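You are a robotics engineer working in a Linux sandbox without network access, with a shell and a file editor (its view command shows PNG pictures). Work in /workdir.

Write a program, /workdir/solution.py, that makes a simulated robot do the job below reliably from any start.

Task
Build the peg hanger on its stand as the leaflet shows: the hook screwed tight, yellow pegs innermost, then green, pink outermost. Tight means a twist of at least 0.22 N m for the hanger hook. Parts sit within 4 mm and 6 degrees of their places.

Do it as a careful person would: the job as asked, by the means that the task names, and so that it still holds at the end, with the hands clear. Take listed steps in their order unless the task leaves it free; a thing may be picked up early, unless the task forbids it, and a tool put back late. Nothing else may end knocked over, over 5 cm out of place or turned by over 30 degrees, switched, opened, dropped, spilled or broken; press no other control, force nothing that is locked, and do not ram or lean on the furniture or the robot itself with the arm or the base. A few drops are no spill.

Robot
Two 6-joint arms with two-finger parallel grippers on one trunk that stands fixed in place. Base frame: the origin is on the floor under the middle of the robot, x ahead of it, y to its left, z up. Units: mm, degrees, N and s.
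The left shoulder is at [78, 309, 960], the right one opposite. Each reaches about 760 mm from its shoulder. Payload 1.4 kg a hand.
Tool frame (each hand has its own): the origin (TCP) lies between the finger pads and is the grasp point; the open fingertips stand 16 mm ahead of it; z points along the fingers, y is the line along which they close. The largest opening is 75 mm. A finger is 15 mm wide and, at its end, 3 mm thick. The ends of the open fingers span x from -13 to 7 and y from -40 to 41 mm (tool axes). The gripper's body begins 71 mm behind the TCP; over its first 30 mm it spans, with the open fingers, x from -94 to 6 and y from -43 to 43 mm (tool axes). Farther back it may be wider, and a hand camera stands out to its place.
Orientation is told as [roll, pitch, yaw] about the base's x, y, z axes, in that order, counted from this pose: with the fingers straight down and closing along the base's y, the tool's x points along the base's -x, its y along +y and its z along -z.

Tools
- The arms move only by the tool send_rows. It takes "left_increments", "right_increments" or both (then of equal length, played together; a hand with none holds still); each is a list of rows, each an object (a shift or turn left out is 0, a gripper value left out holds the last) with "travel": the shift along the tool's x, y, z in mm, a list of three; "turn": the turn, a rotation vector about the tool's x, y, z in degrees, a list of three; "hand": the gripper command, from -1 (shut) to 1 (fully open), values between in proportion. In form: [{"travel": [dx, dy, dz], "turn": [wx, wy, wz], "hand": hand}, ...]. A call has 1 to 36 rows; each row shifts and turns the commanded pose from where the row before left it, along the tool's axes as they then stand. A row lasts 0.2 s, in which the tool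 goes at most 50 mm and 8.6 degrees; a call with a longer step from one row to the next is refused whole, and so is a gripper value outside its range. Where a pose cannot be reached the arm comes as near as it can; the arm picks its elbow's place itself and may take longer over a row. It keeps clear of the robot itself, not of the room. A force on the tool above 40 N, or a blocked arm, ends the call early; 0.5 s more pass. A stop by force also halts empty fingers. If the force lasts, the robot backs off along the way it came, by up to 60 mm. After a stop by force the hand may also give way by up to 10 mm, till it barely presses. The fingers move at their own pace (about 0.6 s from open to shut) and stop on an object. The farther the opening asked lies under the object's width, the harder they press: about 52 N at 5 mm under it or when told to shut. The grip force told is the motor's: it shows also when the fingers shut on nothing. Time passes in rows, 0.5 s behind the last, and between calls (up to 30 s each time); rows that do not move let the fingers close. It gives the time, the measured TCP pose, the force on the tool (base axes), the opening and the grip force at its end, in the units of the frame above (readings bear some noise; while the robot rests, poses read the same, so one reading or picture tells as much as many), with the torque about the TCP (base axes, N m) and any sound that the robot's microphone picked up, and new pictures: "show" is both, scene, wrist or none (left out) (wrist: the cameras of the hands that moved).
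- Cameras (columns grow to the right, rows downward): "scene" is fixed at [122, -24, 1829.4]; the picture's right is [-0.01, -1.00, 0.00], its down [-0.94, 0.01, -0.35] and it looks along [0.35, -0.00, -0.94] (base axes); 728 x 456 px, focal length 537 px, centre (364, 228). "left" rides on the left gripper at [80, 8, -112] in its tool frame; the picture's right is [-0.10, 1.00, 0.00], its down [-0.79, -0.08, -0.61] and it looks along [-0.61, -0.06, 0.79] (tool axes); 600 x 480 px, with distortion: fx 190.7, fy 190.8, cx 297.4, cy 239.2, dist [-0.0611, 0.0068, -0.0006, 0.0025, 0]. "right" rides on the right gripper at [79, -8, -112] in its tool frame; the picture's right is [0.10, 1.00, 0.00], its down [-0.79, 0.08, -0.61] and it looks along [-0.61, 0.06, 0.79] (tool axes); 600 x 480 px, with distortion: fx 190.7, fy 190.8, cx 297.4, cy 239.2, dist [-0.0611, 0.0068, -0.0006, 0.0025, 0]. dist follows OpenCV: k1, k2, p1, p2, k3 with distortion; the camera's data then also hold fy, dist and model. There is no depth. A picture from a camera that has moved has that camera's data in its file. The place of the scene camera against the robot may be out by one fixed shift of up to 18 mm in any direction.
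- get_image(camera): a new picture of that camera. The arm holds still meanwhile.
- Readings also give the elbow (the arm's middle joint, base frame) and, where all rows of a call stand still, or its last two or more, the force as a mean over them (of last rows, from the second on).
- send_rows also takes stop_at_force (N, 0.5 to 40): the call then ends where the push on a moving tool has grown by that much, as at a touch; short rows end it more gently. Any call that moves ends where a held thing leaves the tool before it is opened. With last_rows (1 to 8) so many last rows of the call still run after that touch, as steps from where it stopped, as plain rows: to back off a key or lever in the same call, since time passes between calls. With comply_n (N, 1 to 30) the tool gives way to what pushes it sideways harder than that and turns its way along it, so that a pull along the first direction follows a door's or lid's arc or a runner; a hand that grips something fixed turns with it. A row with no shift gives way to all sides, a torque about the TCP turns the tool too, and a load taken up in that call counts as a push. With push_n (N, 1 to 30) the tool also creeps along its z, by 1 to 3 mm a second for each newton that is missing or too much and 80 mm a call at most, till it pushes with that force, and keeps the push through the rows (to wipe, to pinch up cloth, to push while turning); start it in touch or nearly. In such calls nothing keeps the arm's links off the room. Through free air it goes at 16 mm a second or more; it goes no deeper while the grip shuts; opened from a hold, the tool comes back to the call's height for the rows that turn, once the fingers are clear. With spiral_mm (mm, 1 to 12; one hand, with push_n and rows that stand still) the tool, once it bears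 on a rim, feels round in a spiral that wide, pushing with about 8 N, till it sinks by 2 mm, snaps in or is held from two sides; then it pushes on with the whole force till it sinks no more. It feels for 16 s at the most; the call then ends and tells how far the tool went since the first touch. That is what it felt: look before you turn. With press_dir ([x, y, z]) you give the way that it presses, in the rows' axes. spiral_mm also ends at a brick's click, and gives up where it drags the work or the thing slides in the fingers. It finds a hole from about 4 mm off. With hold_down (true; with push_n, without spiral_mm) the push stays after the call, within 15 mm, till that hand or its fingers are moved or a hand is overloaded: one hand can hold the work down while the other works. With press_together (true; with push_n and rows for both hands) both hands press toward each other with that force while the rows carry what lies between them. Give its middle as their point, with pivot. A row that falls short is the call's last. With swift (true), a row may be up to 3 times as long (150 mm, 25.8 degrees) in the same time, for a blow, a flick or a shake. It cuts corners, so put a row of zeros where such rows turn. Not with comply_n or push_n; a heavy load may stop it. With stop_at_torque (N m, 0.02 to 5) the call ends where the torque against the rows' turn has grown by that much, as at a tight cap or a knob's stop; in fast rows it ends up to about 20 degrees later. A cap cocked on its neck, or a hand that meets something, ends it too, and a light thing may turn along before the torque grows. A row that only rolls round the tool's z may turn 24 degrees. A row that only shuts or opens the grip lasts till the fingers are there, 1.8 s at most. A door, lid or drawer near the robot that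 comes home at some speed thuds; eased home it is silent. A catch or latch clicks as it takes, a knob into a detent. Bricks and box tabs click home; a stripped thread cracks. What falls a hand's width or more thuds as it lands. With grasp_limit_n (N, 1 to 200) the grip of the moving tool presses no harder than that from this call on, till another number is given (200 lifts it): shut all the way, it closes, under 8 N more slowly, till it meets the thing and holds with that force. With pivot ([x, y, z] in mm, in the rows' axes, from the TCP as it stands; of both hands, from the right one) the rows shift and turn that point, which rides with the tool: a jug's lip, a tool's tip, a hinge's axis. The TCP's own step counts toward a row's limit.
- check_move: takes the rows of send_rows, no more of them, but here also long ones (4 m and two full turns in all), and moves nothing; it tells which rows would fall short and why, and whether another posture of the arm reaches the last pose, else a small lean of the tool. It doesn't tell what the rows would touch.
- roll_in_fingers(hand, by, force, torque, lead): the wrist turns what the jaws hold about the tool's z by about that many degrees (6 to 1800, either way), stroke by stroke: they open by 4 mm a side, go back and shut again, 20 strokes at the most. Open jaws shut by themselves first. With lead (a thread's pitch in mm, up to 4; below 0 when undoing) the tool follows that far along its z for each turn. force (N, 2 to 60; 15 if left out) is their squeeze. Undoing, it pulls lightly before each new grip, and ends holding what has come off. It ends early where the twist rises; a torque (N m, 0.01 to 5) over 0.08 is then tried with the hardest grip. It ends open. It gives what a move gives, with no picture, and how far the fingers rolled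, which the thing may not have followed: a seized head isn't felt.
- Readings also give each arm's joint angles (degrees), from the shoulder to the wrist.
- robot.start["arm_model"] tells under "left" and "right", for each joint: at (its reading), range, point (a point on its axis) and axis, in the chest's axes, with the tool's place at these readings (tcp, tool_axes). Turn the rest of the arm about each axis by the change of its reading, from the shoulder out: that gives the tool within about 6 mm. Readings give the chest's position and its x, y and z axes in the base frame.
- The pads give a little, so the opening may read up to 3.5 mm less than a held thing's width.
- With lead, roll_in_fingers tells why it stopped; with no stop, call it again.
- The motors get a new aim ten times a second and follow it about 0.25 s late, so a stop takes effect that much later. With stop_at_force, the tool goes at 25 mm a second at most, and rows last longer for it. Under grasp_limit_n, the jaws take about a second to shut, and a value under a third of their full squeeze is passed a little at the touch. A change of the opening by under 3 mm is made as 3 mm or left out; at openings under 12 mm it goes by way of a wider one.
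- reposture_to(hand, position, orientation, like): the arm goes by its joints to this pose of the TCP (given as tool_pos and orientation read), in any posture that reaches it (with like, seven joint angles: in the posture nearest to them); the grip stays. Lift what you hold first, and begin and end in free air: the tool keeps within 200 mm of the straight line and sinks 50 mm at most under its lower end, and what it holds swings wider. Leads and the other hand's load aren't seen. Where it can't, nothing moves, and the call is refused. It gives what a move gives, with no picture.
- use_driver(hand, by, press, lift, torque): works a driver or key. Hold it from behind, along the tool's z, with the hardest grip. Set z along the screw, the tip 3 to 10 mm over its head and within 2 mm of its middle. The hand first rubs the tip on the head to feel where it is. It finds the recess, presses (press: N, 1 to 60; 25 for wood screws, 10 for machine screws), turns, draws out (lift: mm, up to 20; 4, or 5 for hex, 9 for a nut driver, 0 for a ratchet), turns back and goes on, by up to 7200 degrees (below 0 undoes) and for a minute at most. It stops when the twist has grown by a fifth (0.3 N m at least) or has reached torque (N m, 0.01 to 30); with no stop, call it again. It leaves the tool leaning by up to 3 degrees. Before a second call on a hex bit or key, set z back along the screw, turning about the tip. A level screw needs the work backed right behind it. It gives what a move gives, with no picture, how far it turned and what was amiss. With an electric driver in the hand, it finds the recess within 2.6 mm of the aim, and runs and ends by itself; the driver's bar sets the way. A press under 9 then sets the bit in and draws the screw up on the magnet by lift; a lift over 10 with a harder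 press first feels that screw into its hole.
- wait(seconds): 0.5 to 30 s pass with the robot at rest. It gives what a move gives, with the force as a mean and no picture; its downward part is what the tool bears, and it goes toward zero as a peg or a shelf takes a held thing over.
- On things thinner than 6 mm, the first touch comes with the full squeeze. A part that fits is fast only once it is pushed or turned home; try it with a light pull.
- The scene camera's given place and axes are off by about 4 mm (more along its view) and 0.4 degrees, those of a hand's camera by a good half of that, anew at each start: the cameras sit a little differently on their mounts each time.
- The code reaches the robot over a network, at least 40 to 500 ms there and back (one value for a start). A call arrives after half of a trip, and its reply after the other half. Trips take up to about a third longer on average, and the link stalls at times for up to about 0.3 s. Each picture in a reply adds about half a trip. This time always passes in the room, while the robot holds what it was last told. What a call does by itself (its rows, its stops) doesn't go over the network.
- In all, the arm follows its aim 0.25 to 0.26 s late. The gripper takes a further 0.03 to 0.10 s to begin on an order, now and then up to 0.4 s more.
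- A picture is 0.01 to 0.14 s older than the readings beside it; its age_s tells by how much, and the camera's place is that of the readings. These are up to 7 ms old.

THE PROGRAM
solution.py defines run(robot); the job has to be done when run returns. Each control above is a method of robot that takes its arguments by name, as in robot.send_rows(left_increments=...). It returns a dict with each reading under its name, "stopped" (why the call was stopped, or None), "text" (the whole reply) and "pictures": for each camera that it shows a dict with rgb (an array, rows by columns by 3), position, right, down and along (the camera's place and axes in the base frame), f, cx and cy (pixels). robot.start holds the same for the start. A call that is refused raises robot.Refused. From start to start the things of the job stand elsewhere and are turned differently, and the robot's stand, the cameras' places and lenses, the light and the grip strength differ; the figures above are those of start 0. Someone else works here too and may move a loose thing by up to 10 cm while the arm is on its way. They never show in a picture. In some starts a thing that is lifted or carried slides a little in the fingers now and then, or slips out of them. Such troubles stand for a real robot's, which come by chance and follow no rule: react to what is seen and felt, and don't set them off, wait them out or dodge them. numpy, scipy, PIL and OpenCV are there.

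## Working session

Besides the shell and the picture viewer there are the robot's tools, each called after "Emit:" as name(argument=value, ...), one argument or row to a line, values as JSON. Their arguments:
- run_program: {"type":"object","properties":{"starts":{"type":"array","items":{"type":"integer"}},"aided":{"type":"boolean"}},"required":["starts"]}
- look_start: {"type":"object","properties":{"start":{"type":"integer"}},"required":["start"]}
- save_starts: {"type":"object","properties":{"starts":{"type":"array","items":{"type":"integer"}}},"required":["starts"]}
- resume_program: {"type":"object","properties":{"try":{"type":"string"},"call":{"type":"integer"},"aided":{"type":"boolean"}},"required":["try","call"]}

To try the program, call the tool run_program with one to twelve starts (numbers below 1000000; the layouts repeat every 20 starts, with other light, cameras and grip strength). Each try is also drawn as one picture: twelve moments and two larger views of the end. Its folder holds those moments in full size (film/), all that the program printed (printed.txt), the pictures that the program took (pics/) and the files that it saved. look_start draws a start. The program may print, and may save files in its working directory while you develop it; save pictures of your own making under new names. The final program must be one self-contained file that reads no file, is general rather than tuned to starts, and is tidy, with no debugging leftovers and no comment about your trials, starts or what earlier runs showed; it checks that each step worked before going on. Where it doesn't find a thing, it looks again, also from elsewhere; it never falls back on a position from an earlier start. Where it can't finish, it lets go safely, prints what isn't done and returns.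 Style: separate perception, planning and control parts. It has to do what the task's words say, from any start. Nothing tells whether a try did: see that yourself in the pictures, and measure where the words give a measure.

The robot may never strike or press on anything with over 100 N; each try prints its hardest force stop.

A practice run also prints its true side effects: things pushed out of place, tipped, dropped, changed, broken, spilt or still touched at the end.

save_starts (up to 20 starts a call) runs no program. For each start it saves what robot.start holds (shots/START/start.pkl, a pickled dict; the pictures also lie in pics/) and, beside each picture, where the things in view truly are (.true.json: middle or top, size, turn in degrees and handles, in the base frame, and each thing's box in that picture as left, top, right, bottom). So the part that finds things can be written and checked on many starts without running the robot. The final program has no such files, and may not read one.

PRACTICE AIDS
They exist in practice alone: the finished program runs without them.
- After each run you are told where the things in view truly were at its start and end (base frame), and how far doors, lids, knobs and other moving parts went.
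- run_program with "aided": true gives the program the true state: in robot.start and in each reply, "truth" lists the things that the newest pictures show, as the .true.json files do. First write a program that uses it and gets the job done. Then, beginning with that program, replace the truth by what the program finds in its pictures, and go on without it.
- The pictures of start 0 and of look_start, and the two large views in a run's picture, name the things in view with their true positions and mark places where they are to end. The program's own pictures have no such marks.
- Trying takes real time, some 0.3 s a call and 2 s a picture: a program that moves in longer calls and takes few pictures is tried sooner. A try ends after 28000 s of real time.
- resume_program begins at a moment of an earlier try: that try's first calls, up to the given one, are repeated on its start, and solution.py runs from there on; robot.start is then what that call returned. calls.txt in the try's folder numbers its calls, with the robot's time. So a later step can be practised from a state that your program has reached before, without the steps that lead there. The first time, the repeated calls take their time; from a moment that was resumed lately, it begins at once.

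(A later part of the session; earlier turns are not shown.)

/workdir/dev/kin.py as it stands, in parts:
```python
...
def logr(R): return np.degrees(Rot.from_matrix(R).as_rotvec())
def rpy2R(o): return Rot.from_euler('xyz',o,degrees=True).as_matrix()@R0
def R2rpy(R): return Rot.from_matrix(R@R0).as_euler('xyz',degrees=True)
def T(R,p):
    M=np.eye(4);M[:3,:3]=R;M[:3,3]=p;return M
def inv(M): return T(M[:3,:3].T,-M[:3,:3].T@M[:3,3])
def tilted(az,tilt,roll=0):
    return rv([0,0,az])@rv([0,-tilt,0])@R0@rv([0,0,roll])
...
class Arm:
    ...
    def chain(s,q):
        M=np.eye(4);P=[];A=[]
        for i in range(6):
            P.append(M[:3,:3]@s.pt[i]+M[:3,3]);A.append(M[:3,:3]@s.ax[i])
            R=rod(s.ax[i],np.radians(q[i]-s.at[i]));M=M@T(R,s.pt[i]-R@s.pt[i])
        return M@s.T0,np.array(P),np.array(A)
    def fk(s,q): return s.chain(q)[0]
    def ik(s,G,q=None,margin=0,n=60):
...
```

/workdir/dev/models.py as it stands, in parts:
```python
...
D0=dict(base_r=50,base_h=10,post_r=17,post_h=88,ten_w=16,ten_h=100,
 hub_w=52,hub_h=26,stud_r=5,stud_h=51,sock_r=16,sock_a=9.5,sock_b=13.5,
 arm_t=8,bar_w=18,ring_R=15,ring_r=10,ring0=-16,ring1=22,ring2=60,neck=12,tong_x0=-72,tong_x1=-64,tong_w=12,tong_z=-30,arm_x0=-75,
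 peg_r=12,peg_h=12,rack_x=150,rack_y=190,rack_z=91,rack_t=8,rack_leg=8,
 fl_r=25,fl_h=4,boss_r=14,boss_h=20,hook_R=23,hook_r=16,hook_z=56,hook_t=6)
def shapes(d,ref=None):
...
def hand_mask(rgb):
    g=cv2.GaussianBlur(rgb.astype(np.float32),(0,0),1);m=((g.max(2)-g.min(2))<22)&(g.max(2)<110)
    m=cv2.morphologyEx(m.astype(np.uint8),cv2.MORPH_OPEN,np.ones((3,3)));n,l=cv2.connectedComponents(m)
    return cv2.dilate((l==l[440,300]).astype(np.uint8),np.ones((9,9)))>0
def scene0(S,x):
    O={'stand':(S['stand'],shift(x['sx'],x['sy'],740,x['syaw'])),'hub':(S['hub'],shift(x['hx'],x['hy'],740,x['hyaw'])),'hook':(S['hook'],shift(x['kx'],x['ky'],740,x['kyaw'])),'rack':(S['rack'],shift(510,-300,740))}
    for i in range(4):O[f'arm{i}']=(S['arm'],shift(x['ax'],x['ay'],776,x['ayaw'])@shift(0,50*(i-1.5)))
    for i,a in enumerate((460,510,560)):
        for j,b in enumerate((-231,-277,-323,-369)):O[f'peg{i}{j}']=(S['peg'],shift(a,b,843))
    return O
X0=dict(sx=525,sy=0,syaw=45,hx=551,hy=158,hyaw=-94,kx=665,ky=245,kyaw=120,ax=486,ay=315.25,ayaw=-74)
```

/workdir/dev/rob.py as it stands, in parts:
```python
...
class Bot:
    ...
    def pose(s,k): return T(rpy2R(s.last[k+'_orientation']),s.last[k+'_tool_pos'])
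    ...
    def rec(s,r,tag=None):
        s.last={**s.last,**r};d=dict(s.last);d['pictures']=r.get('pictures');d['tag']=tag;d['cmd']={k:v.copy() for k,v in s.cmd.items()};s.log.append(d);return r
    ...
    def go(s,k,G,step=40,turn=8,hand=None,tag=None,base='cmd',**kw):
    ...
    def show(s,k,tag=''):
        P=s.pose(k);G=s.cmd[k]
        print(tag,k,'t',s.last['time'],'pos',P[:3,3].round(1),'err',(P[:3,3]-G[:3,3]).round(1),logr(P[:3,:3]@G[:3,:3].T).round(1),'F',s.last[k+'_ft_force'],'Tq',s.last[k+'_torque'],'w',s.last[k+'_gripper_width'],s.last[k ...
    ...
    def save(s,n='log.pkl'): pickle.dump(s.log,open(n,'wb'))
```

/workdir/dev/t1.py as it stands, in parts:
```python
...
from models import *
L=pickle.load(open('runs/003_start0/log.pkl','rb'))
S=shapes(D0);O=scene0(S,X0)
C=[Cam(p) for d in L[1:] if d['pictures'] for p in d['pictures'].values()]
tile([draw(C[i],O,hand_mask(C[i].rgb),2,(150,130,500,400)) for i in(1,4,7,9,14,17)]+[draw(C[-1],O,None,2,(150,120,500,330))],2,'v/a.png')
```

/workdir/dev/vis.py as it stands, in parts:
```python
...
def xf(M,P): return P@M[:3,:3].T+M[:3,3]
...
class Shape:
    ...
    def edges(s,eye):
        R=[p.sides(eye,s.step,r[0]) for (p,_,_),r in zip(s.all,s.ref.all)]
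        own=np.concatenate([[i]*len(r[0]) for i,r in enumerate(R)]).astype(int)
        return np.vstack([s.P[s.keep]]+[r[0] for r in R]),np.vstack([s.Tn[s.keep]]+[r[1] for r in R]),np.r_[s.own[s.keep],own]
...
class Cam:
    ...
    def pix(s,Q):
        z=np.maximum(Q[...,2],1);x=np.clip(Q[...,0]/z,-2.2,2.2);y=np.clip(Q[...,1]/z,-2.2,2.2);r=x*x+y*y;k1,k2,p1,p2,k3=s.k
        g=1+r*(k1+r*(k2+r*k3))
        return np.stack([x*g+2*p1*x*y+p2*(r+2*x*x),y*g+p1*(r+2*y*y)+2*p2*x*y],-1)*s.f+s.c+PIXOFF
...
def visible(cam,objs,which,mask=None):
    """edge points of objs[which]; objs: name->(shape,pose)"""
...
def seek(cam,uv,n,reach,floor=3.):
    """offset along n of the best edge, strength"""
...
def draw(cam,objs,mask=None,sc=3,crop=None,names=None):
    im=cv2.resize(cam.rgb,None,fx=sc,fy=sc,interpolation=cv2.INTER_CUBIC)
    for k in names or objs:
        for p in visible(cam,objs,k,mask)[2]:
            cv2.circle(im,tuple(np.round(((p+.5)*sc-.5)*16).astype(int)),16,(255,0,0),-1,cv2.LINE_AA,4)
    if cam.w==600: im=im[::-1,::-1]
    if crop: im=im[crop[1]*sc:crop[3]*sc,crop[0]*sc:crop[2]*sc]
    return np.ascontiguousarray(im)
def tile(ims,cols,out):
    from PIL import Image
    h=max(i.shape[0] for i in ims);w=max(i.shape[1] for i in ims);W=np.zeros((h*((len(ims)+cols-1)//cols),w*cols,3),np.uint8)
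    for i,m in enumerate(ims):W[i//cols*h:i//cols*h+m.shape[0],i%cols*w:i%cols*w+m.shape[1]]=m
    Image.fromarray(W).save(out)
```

View /workdir/v/a.png

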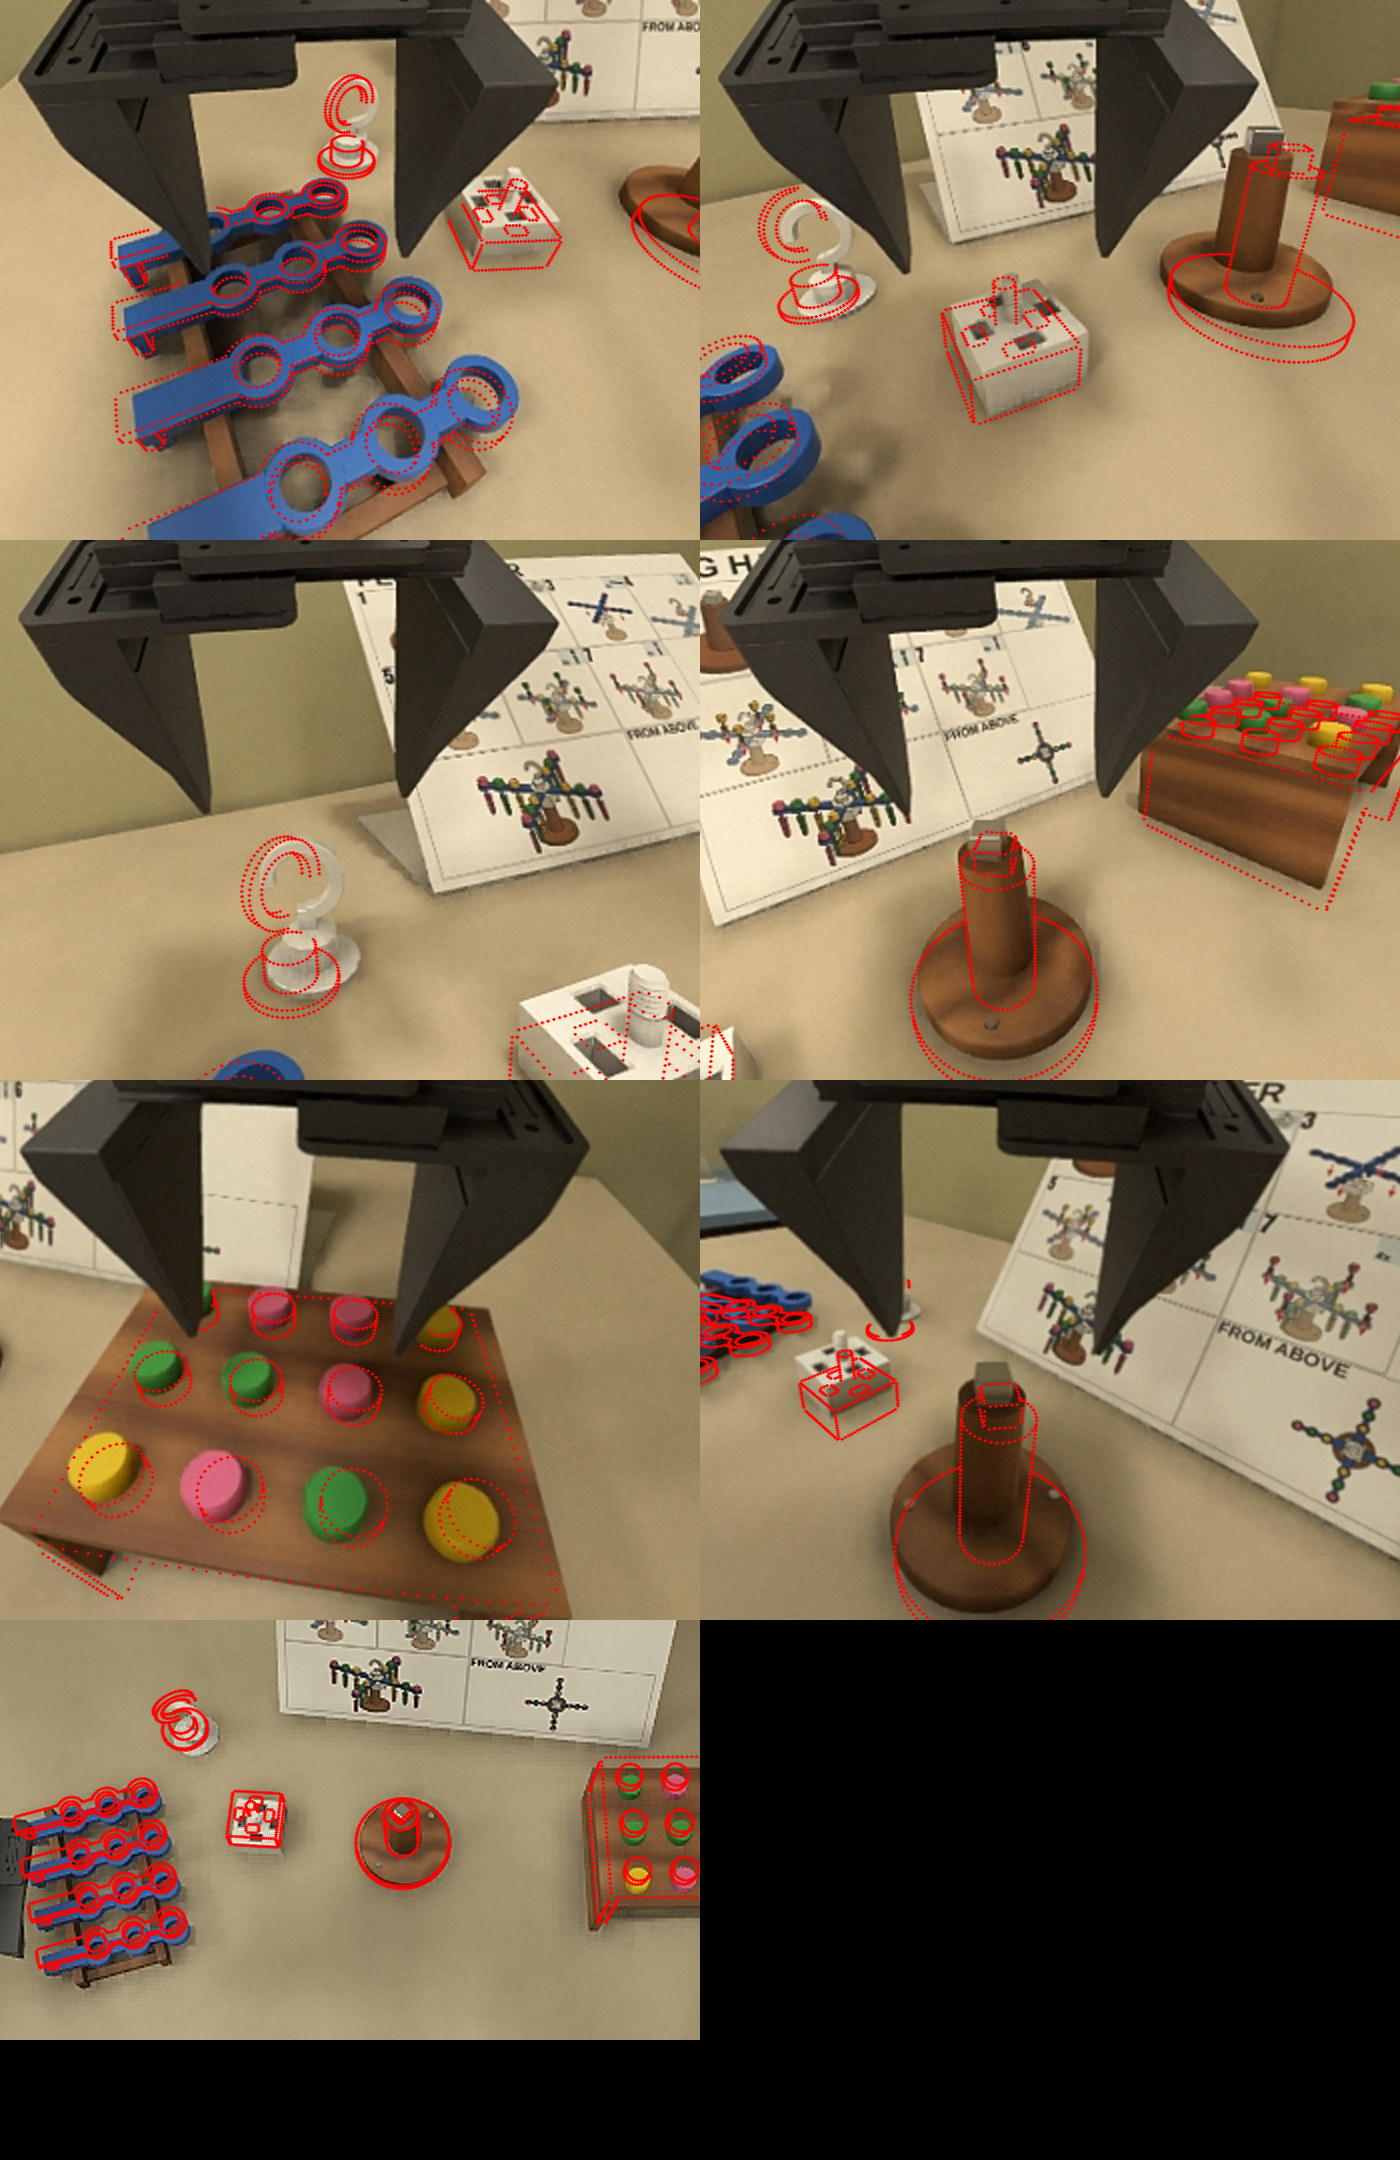

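```bash
cd /workdir; cat >> dev/vis.py <<'E'
def chamfer_maps(cam):
    if hasattr(cam,'ch'):return cam.ch
    g=cv2.GaussianBlur(cam.img,(0,0),.9);gx=cv2.Sobel(g,cv2.CV_32F,1,0);gy=cv2.Sobel(g,cv2.CV_32F,0,1)
    k=(gx*gx+gy*gy).argmax(2)[...,None];gx=np.take_along_axis(gx,k,2)[...,0];gy=np.take_along_axis(gy,k,2)[...,0]
    e=cv2.Canny(gx.astype(np.int16),gy.astype(np.int16),22,40,L2gradient=True)>0;a=np.arctan2(gy,gx)
    cam.ch=np.stack([cv2.distanceTransform((~(e&(np.abs(np.sin(a-i*np.pi/8))<.36))).astype(np.uint8),cv2.DIST_L2,3) for i in range(8)]);return cam.ch
def chamfer(cam,Q,n,cap):
    uv=cam.pix(Q);u=np.clip(uv[...,0]+.5,0,cam.w-1).astype(int);v=np.clip(uv[...,1]+.5,0,cam.h-1).astype(int)
    b=np.round(np.arctan2(n[:,1],n[:,0])*8/np.pi).astype(int)%8
    return np.minimum(chamfer_maps(cam)[b,v,u],cap).mean(-1)
def expm(x): return T(Rot.from_rotvec(x[3:]).as_matrix(),x[:3])
def logm(M): return np.r_[M[:3,3],Rot.from_matrix(M[:3,:3]).as_rotvec()]
def coarse_cam(cam,objs,mask,sp=5,sr=3,seed=0):
    rng=np.random.default_rng(seed);W=[];N=[]
    for k in objs:
        _,P,uv,n,_=visible(cam,objs,k,mask);W.append(xf(objs[k][1],P));N.append(n)
    W=np.vstack(W);N=np.vstack(N);d=np.linalg.norm(W-cam.pose[:3,3],axis=1);p=1/d;i=rng.choice(len(W),min(len(W),250),False,p/p.sum());Q=xf(inv(cam.pose),W[i]);N=N[i]
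    sig=np.r_[[sp]*3,[np.radians(sr)]*3];Z=rng.normal(size=(3000,6))*[.5,.5,.5,1,1,1]
    for it,(cap,s) in enumerate(((8,.35),(6,.25),(5,.15),(4,.1),(3,.06),(3,.03),(2.5,0))):
        X=Z*sig;R=Rot.from_rotvec(X[:,3:]).as_matrix();c=chamfer(cam,(Q[None]-X[:,None,:3])@R,N,cap)/cap+.003*(Z**2).sum(1)
        o=np.argsort(c)[:20];best=Z[o[0]];Z=np.vstack([Z[o],np.repeat(Z[o],30,0)+s*rng.normal(size=(600,6))*[1.5,1.5,1.5,.6,.6,.6]])
    cam.pose=cam.pose@expm(best*sig);return c[o[0]]
E
cat > dev/ba.py <<'E'
import sys,pickle;sys.path.insert(0,'dev')
from models import *
np.set_printoptions(suppress=True,linewidth=200,precision=2)
def ba(C,D,X,freeD,freeX,reaches,scene=scene0,verbose=True):
    names=[('D',k) for k in freeD]+[('X',k) for k in freeX];G=len(names)
    for reach in reaches:
        S=shapes(D);O=scene(S,X);var=[]
        for w,k in names:
            D2,X2=dict(D),dict(X);(D2 if w=='D' else X2)[k]+=.01
            var.append(scene(shapes(D2,S) if w=='D' else S,X2))
        H=np.eye(G)*.02;g=np.zeros(G);keep=[];allr=[]
        for c in C:
            Js=[];rs=[];ws=[];eye=c.pose[:3,3]
            for k in O:
                i,P,uv,n,_=visible(c,O,k,c.mask)
                if len(i)<5:continue
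                off,st=seek(c,uv,n,reach);M=O[k][1];W=xf(M,P);Q=xf(inv(c.pose),W)
                dq=np.stack([((c.pix(Q+.01*e)-uv)*n).sum(1)/.01 for e in np.eye(3)],1);dw=dq@c.pose[:3,:3].T
                J=np.zeros((len(i),G+6));J[:,G:G+3]=-dq;J[:,G+3:]=np.cross(dq,Q)
                for j,V in enumerate(var):
                    s2,M2=V[k]
                    if np.array_equal(M2,M) and (s2 is O[k][0] or (np.array_equal(s2.P,O[k][0].P) and all(a.z0==b.z0 for a,b in zip(s2.prisms,O[k][0].prisms)))):continue
                    J[:,j]=((xf(M2,s2.edges(xf(inv(M2),eye))[0][i])-W)*dw).sum(1)/.01
                w=np.minimum(st/15,1)*np.minimum(1,(150/Q[:,2]*c.f[0]/190)**2)/(1+(off/(.25*reach))**2)
                Js.append(J);rs.append(off);ws.append(w)
            J=np.vstack(Js);r=np.concatenate(rs);w=np.concatenate(ws);h=(J*w[:,None]).T@J;b=J.T@(w*r)
            h[G:,G:]+=np.diag([.01]*3+[100]*3);Hi=np.linalg.inv(h[G:,G:])
            H+=h[:G,:G]-h[:G,G:]@Hi@h[G:,:G];g+=b[:G]-h[:G,G:]@Hi@b[G:];keep.append((Hi,h[G:,:G],b[G:]));c.fit=np.mean((np.abs(r)<.7)&(w>0));c.info=h[G:,G:];allr.append(r[w>0])
        x=np.linalg.solve(H,g) if G else g
        for (w,k),v in zip(names,x):(D if w=='D' else X)[k]+=v
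        for c,(Hi,h,b) in zip(C,keep):c.pose=c.pose@expm(Hi@(b-h@x))
        if verbose:print(reach,np.median(np.abs(np.concatenate(allr))).round(3),np.array([c.fit for c in C])[:30])
if __name__=='__main__':
    L=pickle.load(open('runs/003_start0/log.pkl','rb'))
    D=dict(D0);X=dict(X0);X.update(kx=655,ky=232,kyaw=-50,sx=520)
    D.update(rack_y=204,rack_x=160)
    S=shapes(D);O=scene0(S,X)
    C=[Cam(p) for d in L[1:] if d['pictures'] for p in d['pictures'].values()]
    for c in C:
        c.mask=hand_mask(c.rgb) if c.w==600 else None;print(coarse_cam(c,O,c.mask).round(2),end=' ')
    ba(C,D,X,[],['sx','sy','syaw','kx','ky','kyaw'],[4,4,3])
    ba(C,D,X,[k for k in D if k not in('hub_w','peg_r','arm_x0')],['sx','sy','syaw','kx','ky','kyaw','hx','hy','hyaw','ayaw'],[4,4,3,3,3,2,2,2,2])
    print({k:round(float(v),2) for k,v in D.items()},{k:round(float(v),2) for k,v in X.items()})
    O=scene0(shapes(D),X)
    pickle.dump((D,X,[c.pose for c in C]),open('dev/ba0.pkl','wb'))
    tile([draw(C[i],O,C[i].mask,2,(150,150,500,410)) for i in(2,4,7,9,14,17)],2,'v/a.png')
E
time python3 dev/ba.py
```

```text
0.46 0.46 0.41 0.48 0.51 0.52 0.56 0.56 0.55 0.57 0.59 0.5 0.46 0.48 0.52 0.52 0.54 0.56 0.6 0.46 0.45 4 0.786 [0.46 0.43 0.46 0.34 0.41 0.38 0.36 0.34 0.49 0.44 0.4  0.54 0.52 0.47 0.37 0.39 0.42 0.45 0.35 0.56 0.45]
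4 0.728 [0.47 0.45 0.48 0.36 0.42 0.39 0.38 0.34 0.5  0.5  0.42 0.55 0.57 0.49 0.39 0.4  0.47 0.46 0.36 0.61 0.49]
3 0.635 [0.5  0.46 0.52 0.42 0.45 0.43 0.4  0.37 0.54 0.54 0.46 0.55 0.62 0.53 0.42 0.42 0.53 0.49 0.41 0.66 0.56]
4 0.69 [0.48 0.43 0.51 0.4  0.41 0.42 0.39 0.37 0.51 0.52 0.44 0.54 0.58 0.51 0.4  0.39 0.52 0.47 0.39 0.63 0.53]
4 0.524 [0.64 0.61 0.73 0.6  0.53 0.6  0.52 0.52 0.55 0.56 0.43 0.59 0.68 0.55 0.41 0.4  0.63 0.54 0.4  0.68 0.6 ]
3 0.402 [0.75 0.73 0.86 0.71 0.65 0.71 0.59 0.61 0.62 0.6  0.45 0.63 0.78 0.59 0.44 0.45 0.71 0.59 0.44 0.74 0.68]
3 0.374 [0.75 0.74 0.85 0.73 0.68 0.72 0.61 0.62 0.65 0.63 0.46 0.64 0.78 0.59 0.43 0.44 0.73 0.6  0.45 0.74 0.7 ]
3 0.365 [0.75 0.74 0.85 0.73 0.68 0.72 0.62 0.65 0.65 0.64 0.46 0.67 0.78 0.59 0.43 0.45 0.73 0.61 0.44 0.75 0.71]
2 0.333 [0.76 0.75 0.88 0.75 0.72 0.74 0.64 0.67 0.69 0.66 0.49 0.71 0.81 0.61 0.49 0.49 0.75 0.63 0.46 0.78 0.79]
2 0.324 [0.78 0.75 0.88 0.76 0.72 0.75 0.64 0.68 0.7  0.65 0.5  0.72 0.81 0.64 0.51 0.5  0.75 0.64 0.46 0.79 0.79]
2 0.317 [0.77 0.76 0.88 0.77 0.73 0.76 0.65 0.66 0.7  0.64 0.51 0.73 0.81 0.64 0.53 0.53 0.75 0.63 0.47 0.79 0.8 ]
2 0.314 [0.77 0.76 0.88 0.78 0.73 0.77 0.64 0.66 0.7  0.64 0.51 0.74 0.81 0.64 0.54 0.55 0.76 0.64 0.47 0.79 0.8 ]
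{'base_r': 50.46, 'base_h': 11.05, 'post_r': 16.17, 'post_h': 88.14, 'ten_w': 14.97, 'ten_h': 101.09, 'hub_w': 52.0, 'hub_h': 27.24, 'stud_r': 4.86, 'stud_h': 51.5, 'sock_r': 17.52, 'sock_a': 8.59, 'sock_b': 12.93, 'arm_t': 9.46, 'bar_w': 19.54, 'ring_R': 14.92, 'ring_r': 9.38, 'ring0': -19.85, 'ring1': 20.06, 'ring2': 60.03, 'neck': 13.66, 'tong_x0': -74.52, 'tong_x1': -66.5, 'tong_w': 11.92, 'tong_z': -27.86, 'arm_x0': -75.0, 'peg_r': 12.0, 'peg_h': 12.06, 'rack_x': 151.79, 'rack_y': 210.24, 'rack_z': 90.33, 'rack_t': 8.04, 'rack_leg': 9.58, 'fl_r': 23.52, 'fl_h': 4.48, 'boss_r': 13.43, 'boss_h': 20.21, 'hook_R': 21.75, 'hook_r': 15.77, 'hook_z': 56.02, 'hook_t': 5.12} {'sx': 522.25, 'sy': -0.23, 'syaw': 43.4, 'hx': 551.41, 'hy': 157.73, 'hyaw': -94.37, 'kx': 659.52, 'ky': 234.19, 'kyaw': -62.98, 'ax': 486.0, 'ay': 315.25, 'ayaw': -74.21}
real	0m26.287s
user	0m38.059s
sys	0m0.570s
```

View /workdir/v/a.png

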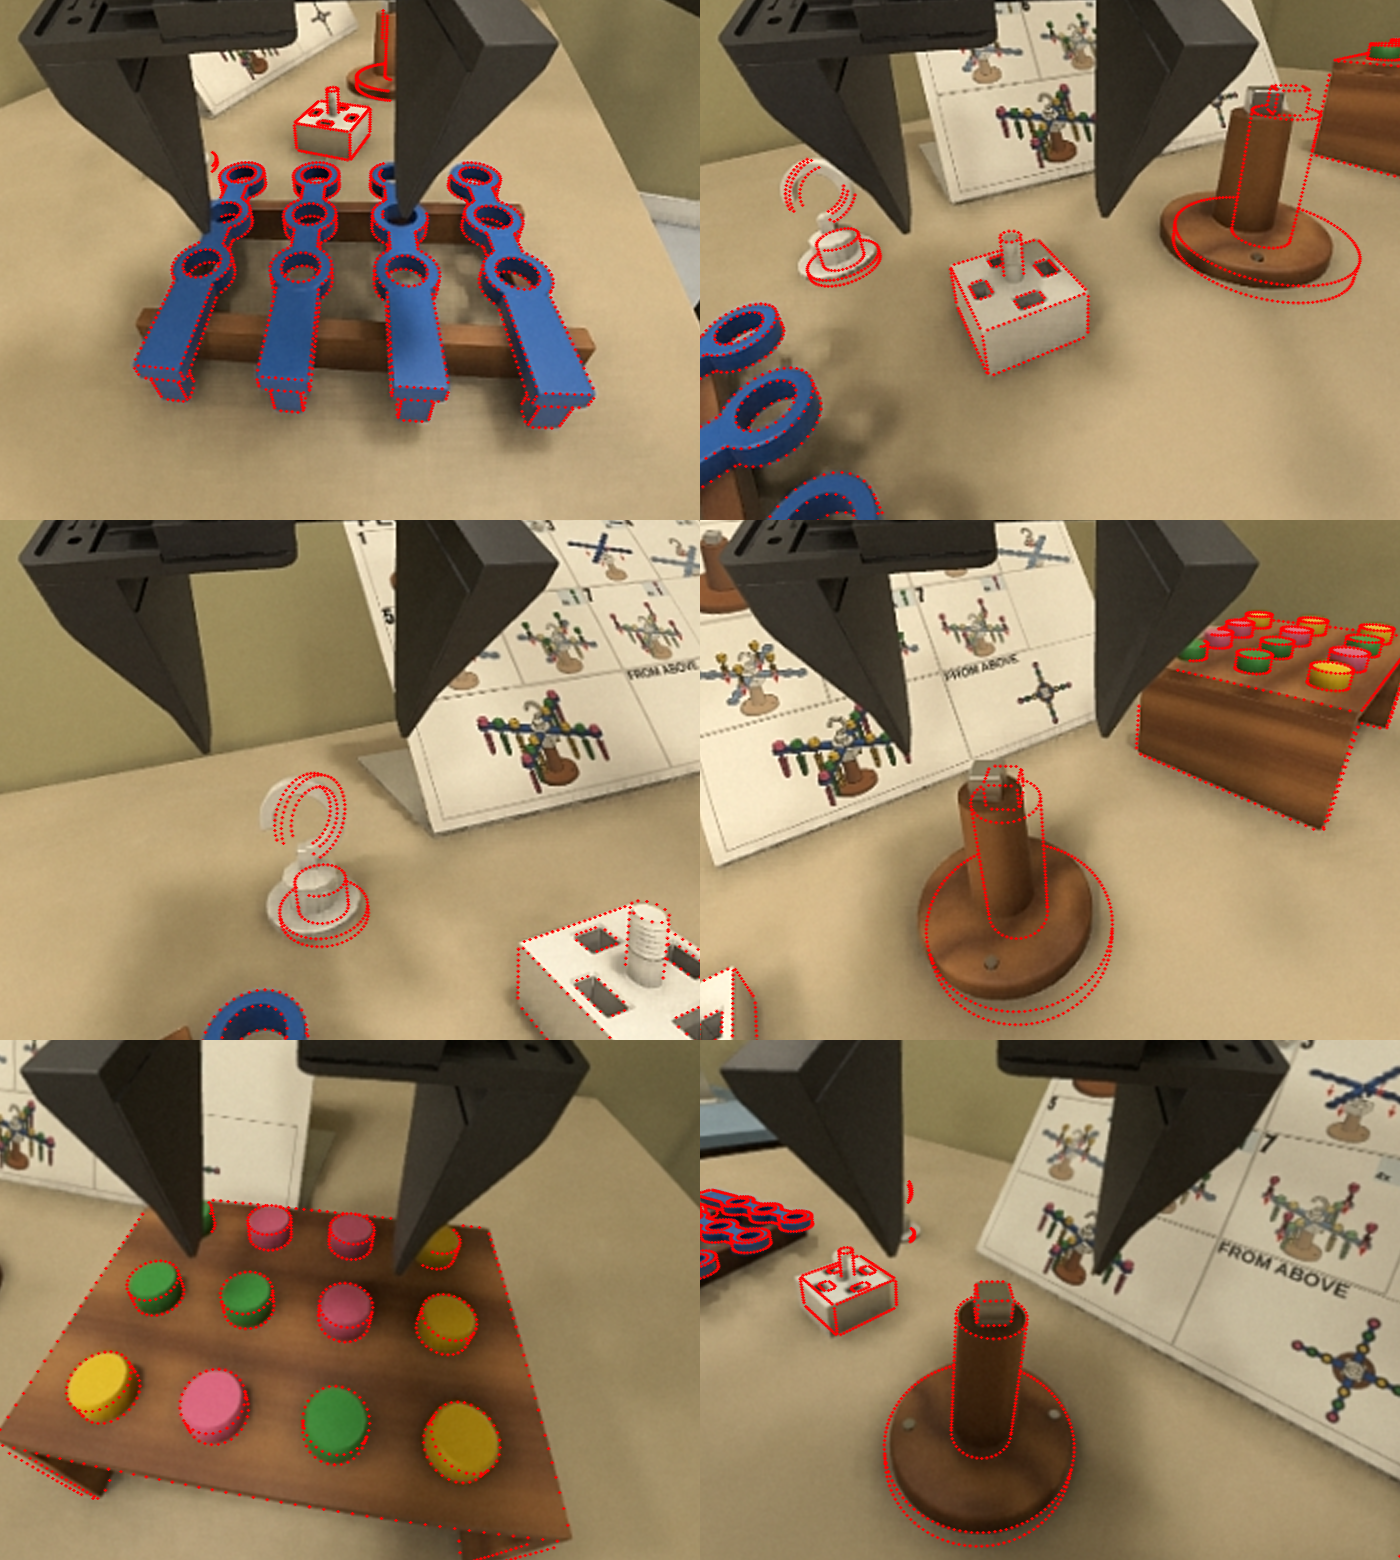

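```bash
cd /workdir; cat > dev/t2.py <<'E'
import sys,pickle;sys.path.insert(0,'dev')
from ba import *
L=pickle.load(open('runs/003_start0/log.pkl','rb'))
D,X,PP=pickle.load(open('dev/ba0.pkl','rb'))
C=[Cam(p) for d in L[1:] if d['pictures'] for p in d['pictures'].values()]
for c,P in zip(C,PP):c.pose=P;c.mask=hand_mask(c.rgb) if c.w==600 else None
def grid(name,keys,yaws):
    best=[]
    for y in yaws:
        X[keys[2]]=y;O=scene0(shapes(D),X);g=np.array([[a,b,0] for a in range(-16,17,1) for b in range(-16,17,1)],float);tot=0
        for c in C:
            _,P,uv,n,_=visible(c,O,name,c.mask)
            if len(P)>40:tot=tot+chamfer(c,xf(inv(c.pose),xf(O[name][1],P)[None,::2]+g[:,None]),n[::2],4)
        best.append((tot.min(),y,g[tot.argmin()]))
    b=min(best,key=lambda t:t[0]);print(b);X[keys[0]]+=b[2][0];X[keys[1]]+=b[2][1];X[keys[2]]=b[1]
grid('stand',('sx','sy','syaw'),[45]);grid('hook',('kx','ky','kyaw'),range(-150,-50,10))
S=shapes(D);O=scene0(S,X)
for c in C:c.pose=c.read;coarse_cam(c,O,c.mask)
ba(C,D,X,[k for k in D if k not in('hub_w','arm_x0')],['sx','sy','syaw','kx','ky','kyaw','hx','hy','hyaw','ayaw','ax','ay'],[4,4,3,3,3,2,2,2,2,2,2])
print({k:round(float(v),2) for k,v in D.items()},{k:round(float(v),2) for k,v in X.items()})
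O=scene0(shapes(D),X)
pickle.dump((D,X,[c.pose for c in C]),open('dev/ba1.pkl','wb'))
tile([draw(C[i],O,C[i].mask,2,(150,150,500,410)) for i in(4,7,9,17)],2,'v/a.png')
E
time python3 dev/t2.py
```

```text
(np.float32(29.475082), 45, array([13.,  0.,  0.]))
(np.float32(21.847198), -110, array([8., 3., 0.]))
4 0.391 [0.85 0.8  0.87 0.76 0.71 0.77 0.6  0.63 0.7  0.58 0.51 0.69 0.84 0.63 0.58 0.67 0.7  0.73 0.55 0.77 0.7 ]
4 0.287 [0.88 0.85 0.88 0.84 0.77 0.83 0.68 0.68 0.79 0.72 0.66 0.84 0.87 0.78 0.7  0.73 0.8  0.78 0.64 0.84 0.76]
3 0.253 [0.9  0.87 0.9  0.88 0.83 0.87 0.74 0.73 0.83 0.78 0.71 0.89 0.91 0.82 0.74 0.78 0.84 0.8  0.76 0.87 0.83]
3 0.24 [0.9  0.88 0.9  0.88 0.85 0.88 0.77 0.76 0.84 0.82 0.74 0.89 0.91 0.83 0.76 0.8  0.84 0.81 0.8  0.88 0.83]
3 0.231 [0.9  0.88 0.9  0.9  0.86 0.89 0.79 0.76 0.85 0.83 0.75 0.89 0.91 0.84 0.77 0.8  0.85 0.85 0.81 0.88 0.84]
2 0.22 [0.92 0.91 0.92 0.92 0.89 0.91 0.82 0.78 0.88 0.85 0.78 0.91 0.93 0.85 0.78 0.84 0.86 0.88 0.83 0.9  0.89]
2 0.214 [0.92 0.91 0.92 0.93 0.88 0.92 0.82 0.78 0.88 0.84 0.78 0.91 0.93 0.85 0.78 0.84 0.86 0.88 0.84 0.9  0.9 ]
2 0.21 [0.92 0.91 0.92 0.92 0.89 0.92 0.83 0.79 0.88 0.84 0.78 0.91 0.93 0.85 0.79 0.84 0.87 0.89 0.83 0.9  0.9 ]
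2 0.209 [0.92 0.91 0.92 0.93 0.89 0.92 0.82 0.79 0.88 0.84 0.78 0.91 0.92 0.85 0.79 0.84 0.87 0.9  0.83 0.9  0.9 ]
2 0.207 [0.92 0.91 0.92 0.93 0.89 0.92 0.83 0.78 0.88 0.85 0.78 0.91 0.92 0.85 0.79 0.84 0.87 0.91 0.83 0.9  0.89]
2 0.205 [0.92 0.91 0.92 0.93 0.89 0.92 0.84 0.79 0.88 0.85 0.79 0.91 0.92 0.85 0.79 0.84 0.87 0.91 0.83 0.9  0.9 ]
{'base_r': 49.77, 'base_h': 11.04, 'post_r': 16.34, 'post_h': 85.32, 'ten_w': 15.37, 'ten_h': 98.78, 'hub_w': 52.0, 'hub_h': 27.48, 'stud_r': 4.76, 'stud_h': 51.41, 'sock_r': 17.57, 'sock_a': 8.57, 'sock_b': 12.92, 'arm_t': 9.49, 'bar_w': 19.53, 'ring_R': 14.94, 'ring_r': 9.39, 'ring0': -19.7, 'ring1': 20.31, 'ring2': 60.39, 'neck': 13.67, 'tong_x0': -74.43, 'tong_x1': -66.43, 'tong_w': 11.95, 'tong_z': -27.89, 'arm_x0': -75.0, 'peg_r': 11.39, 'peg_h': 12.98, 'rack_x': 150.38, 'rack_y': 209.77, 'rack_z': 90.02, 'rack_t': 7.98, 'rack_leg': 9.52, 'fl_r': 25.97, 'fl_h': 4.29, 'boss_r': 14.4, 'boss_h': 19.78, 'hook_R': 21.61, 'hook_r': 15.26, 'hook_z': 53.74, 'hook_t': 4.84} {'sx': 535.27, 'sy': 0.74, 'syaw': 44.89, 'hx': 551.27, 'hy': 158.67, 'hyaw': -94.28, 'kx': 668.53, 'ky': 238.58, 'kyaw': -109.2, 'ax': 486.03, 'ay': 316.65, 'ayaw': -74.26}
real	0m28.937s
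user	0m42.256s
sys	0m1.245s
```

View /workdir/v/a.png

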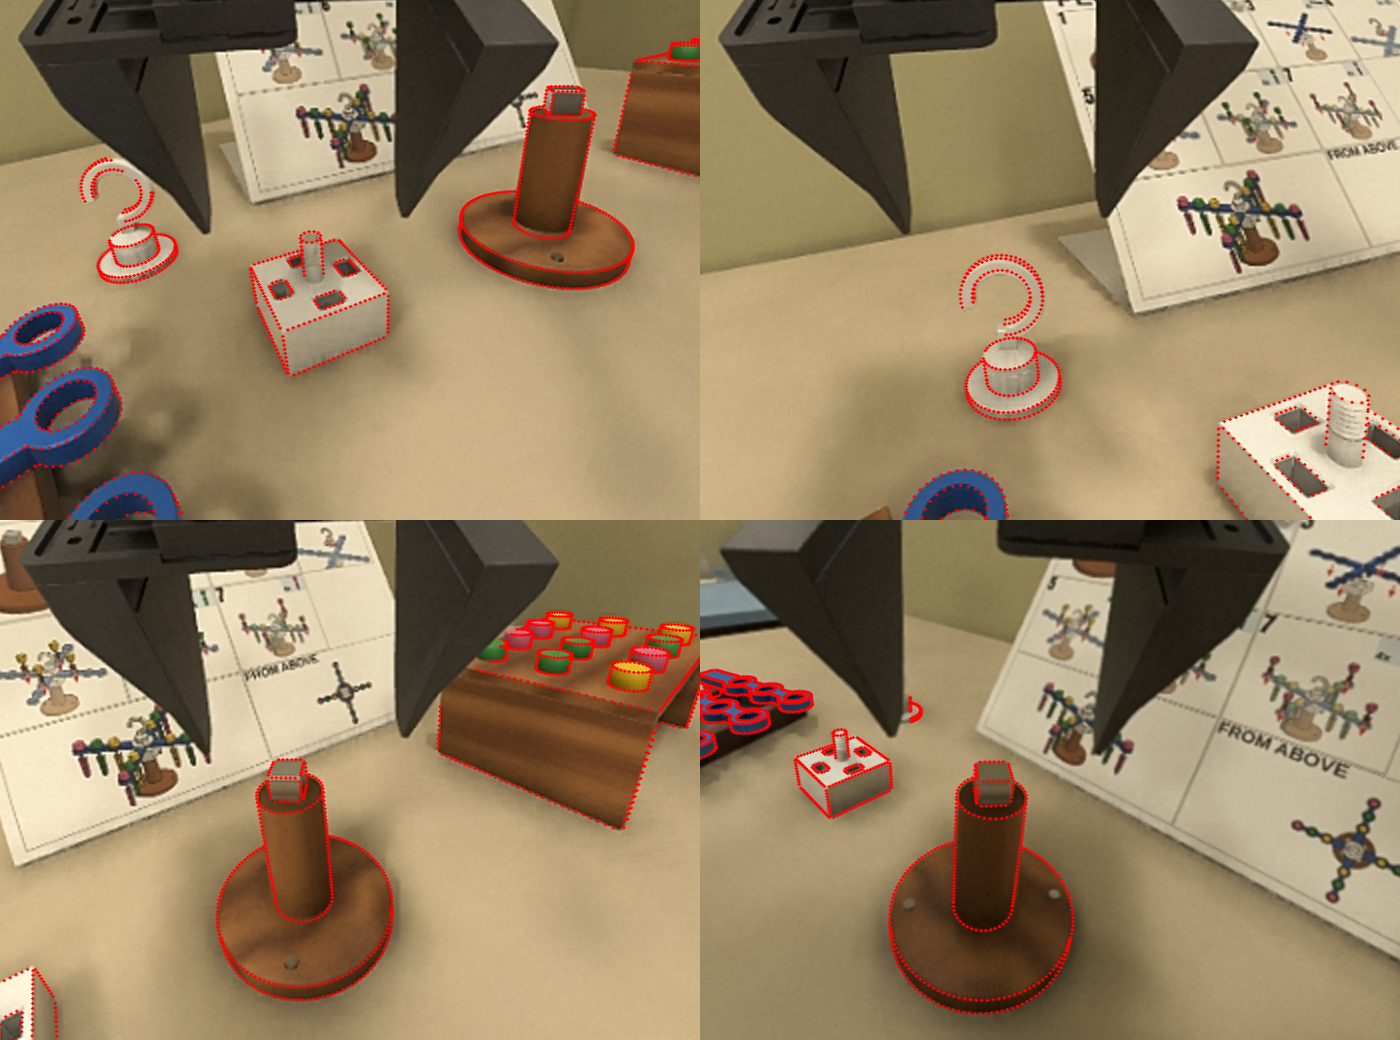

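```bash
cd /workdir; cat > dev/t3.py <<'E'
import sys,pickle;sys.path.insert(0,'dev')
from ba import *
L=pickle.load(open('runs/003_start0/log.pkl','rb'))
D,X,PP=pickle.load(open('dev/ba1.pkl','rb'))
A={s:Arm(L[0],s) for s in('left','right')}
i=0
for d in L[1:]:
    for k,p in (d['pictures'] or {}).items():
        c=Cam(p);E=PP[i]@inv(c.read);i+=1
        if k=='scene':print(logm(inv(c.read)@PP[i-1]));continue
        P=T(rpy2R(d[k+'_orientation']),d[k+'_tool_pos']);Q=E@P;q=np.array(d[k+'_joint angles'])[A[k].I]
        print(k,q,'dp',(Q-P)[:3,3],'drot tool',logr(P[:3,:3].T@Q[:3,:3]),'dq',A[k].ik(Q,q)[0]-A[k].ik(P,q)[0])
E
python3 dev/t3.py
```

```text
left [-0.2 29.7 84.3 56.5 90.  -0.5] dp [-3.7   2.73  1.99] drot tool [-1.73  0.29  2.68] dq [ 0.61 -0.68  0.61  0.32  1.84 -2.07]
left [-0.1 36.4 88.6 44.4 89.9 -0.3] dp [-3.34  3.24  2.36] drot tool [-1.77  0.29  2.6 ] dq [ 0.53 -0.66  0.56  0.36  1.88 -2.07]
left [ -9.   37.9  87.5  46.5  71.6 -67.8] dp [0.33 2.24 0.9 ] drot tool [-0.75  1.9   2.78] dq [ 0.63 -0.45  0.48 -0.24  2.13 -2.13]
left [14.9 25.3 97.4 29.3 86.7 -4.6] dp [-2.87  3.26 -0.3 ] drot tool [-1.69  0.66  2.8 ] dq [ 0.68 -0.42  0.53  0.36  2.06 -2.22]
left [15.1 37.5 92.6 20.7 86.9 -4.3] dp [-2.47  4.12  0.49] drot tool [-1.78  0.69  2.62] dq [ 0.52 -0.44  0.44  0.5   2.09 -2.18]
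left [15.1 24.9 96.6 28.  86.9 -4.4] dp [-2.46  3.83 -0.06] drot tool [-1.74  0.54  2.64] dq [ 0.59 -0.48  0.59  0.25  2.08 -2.15]
left [ 5.2 34.1 91.5  9.7 86.9 -3.8] dp [-3.57  1.22 -0.67] drot tool [-1.58  0.66  2.64] dq [ 0.75 -0.47  0.63  0.35  2.15 -2.13]
left [ 5.4 40.6 86.2  8.9 87.  -3.7] dp [-3.46  2.2  -0.79] drot tool [-1.57  0.64  2.58] dq [ 0.58 -0.47  0.72  0.25  2.02 -2.18]
left [33.5 30.4 72.4 46.8 91.2  2.9] dp [-2.44  2.59 -0.19] drot tool [-1.85  0.4   2.91] dq [ 0.87 -0.36  0.47  0.37  2.27 -2.14]
left [33.5 44.2 68.2 37.9 91.3  3. ] dp [-3.09  2.82 -1.02] drot tool [-1.93  0.57  2.94] dq [ 0.84 -0.34  0.67  0.33  2.32 -2.18]
left [ 33.7  32.2 102.2  -3.4  92.4   2.6] dp [-1.29  4.29 -2.35] drot tool [-1.84  0.69  2.74] dq [ 0.6  -0.05  0.24  0.57  2.27 -2.3 ]
left [29.  29.4 75.3 25.3 89.7 -0.6] dp [-2.53  1.72 -1.49] drot tool [-1.83  0.68  2.77] dq [ 0.91 -0.23  0.33  0.52  2.54 -2.18]
left [-9.2  5.8 93.3 70.6 88.  -8.7] dp [-3.72  2.91  1.82] drot tool [-1.59  0.59  2.72] dq [ 0.64 -0.46  0.12  0.64  1.78 -2.1 ]
right [-0.2 36.1 59.2 73.7 89.5 -0.3] dp [ 2.41 -5.18 -3.8 ] drot tool [-0.87  1.68 -2.55] dq [-0.72  2.84 -3.79  2.68 -0.94 -3.29]
right [-0.2 40.1 69.4 59.5 89.5 -0.3] dp [ 1.94 -5.3  -4.04] drot tool [-0.89  1.88 -2.52] dq [-0.72  2.8  -3.82  2.94 -0.95 -3.25]
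right [ -0.3  -4.  136.3   8.2  89.5  -0.2] dp [ 1.62 -4.31 -5.99] drot tool [-0.51  1.62 -2.47] dq [-0.78  2.07 -1.25  0.82 -0.95 -3.1 ]
right [33.4 31.4 59.1 58.6 92.4  3.6] dp [ 6.45 -6.89 -4.92] drot tool [ 0.12  1.57 -2.66] dq [-0.92  2.25 -2.91  2.21 -0.39 -3.4 ]
right [33.2 44.6 67.1 37.7 92.3  3.2] dp [ 5.96 -6.5  -6.34] drot tool [-0.02  1.7  -2.92] dq [-0.77  2.44 -3.38  2.61 -0.45 -3.53]
right [23.8 43.6 67.3 21.7 92.6  2.4] dp [ 5.73 -5.23 -9.13] drot tool [-0.21  1.87 -2.98] dq [-0.62  2.8  -3.86  2.91 -0.68 -3.33]
right [-9.1  6.  93.7 70.6 88.8 -9. ] dp [ 0.73 -1.74 -4.13] drot tool [-0.87  1.28 -2.64] dq [-0.25  1.41 -0.62  0.63 -0.66 -2.93]
[ -7.86 -13.06 -13.93  -0.     0.    -0.  ]
```

```bash
cd /workdir; cat > solution.py <<'E'
import sys,os
sys.path.insert(0,'/workdir/dev')
from rob import *
np.set_printoptions(suppress=True,linewidth=200,precision=2)
def run(robot):
    b=Bot(robot)
    for k,p,az,tl in(('left',[535,30,950],-35,35),('right',[480,-250,950],20,20)):
        G=T(tilted(az,tl),p);A=b.arm[k]
        b.go(k,G)
        r=robot.reposture_to(hand=k,position=list(map(float,p)),orientation=R2rpy(G[:3,:3]).tolist());b.rec(r,'rep');b.show(k,'rep')
        q0,_=A.ik(G);d=0
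        for st in [.3]*8+[-.3]*16+[.3]*8+[0,0]+[2,-4,2,1,-2,1]:
            d+=st;b.go(k,A.fk(q0+d),tag=('st',d))
        b.go(k,T(tilted(0,10),[350,350 if k=='left' else -350,1000]))
    b.save()
E
cat > dev/t4.py <<'E'
import sys,pickle,glob;sys.path.insert(0,'dev')
from kin import *
np.set_printoptions(suppress=True,linewidth=200,precision=2,floatmode='fixed',sign=' ')
L=pickle.load(open(sys.argv[1]+'/log.pkl','rb'))
A={s:Arm(L[0],s) for s in('left','right')}
k='left'
for p,d in zip(L,L[1:]):
    if 'cmd' in p and not np.allclose(p['cmd']['right'],d['cmd']['right']):k='right'
    q=np.array(d[k+'_joint angles'])[A[k].I];qc,_=A[k].ik(d['cmd'][k],q);M,P,X=A[k].chain(q)
    tau=np.cross(X,M[:3,3]-P)@d[k+'_ft_force']/1000+X@d[k+'_torque']
    print(k[0],round(d['tag'][1],1) if isinstance(d['tag'],tuple) else d['tag'],'q',q,'lag',qc-q,'tau',tau)
E
```

```text
(no output)
```

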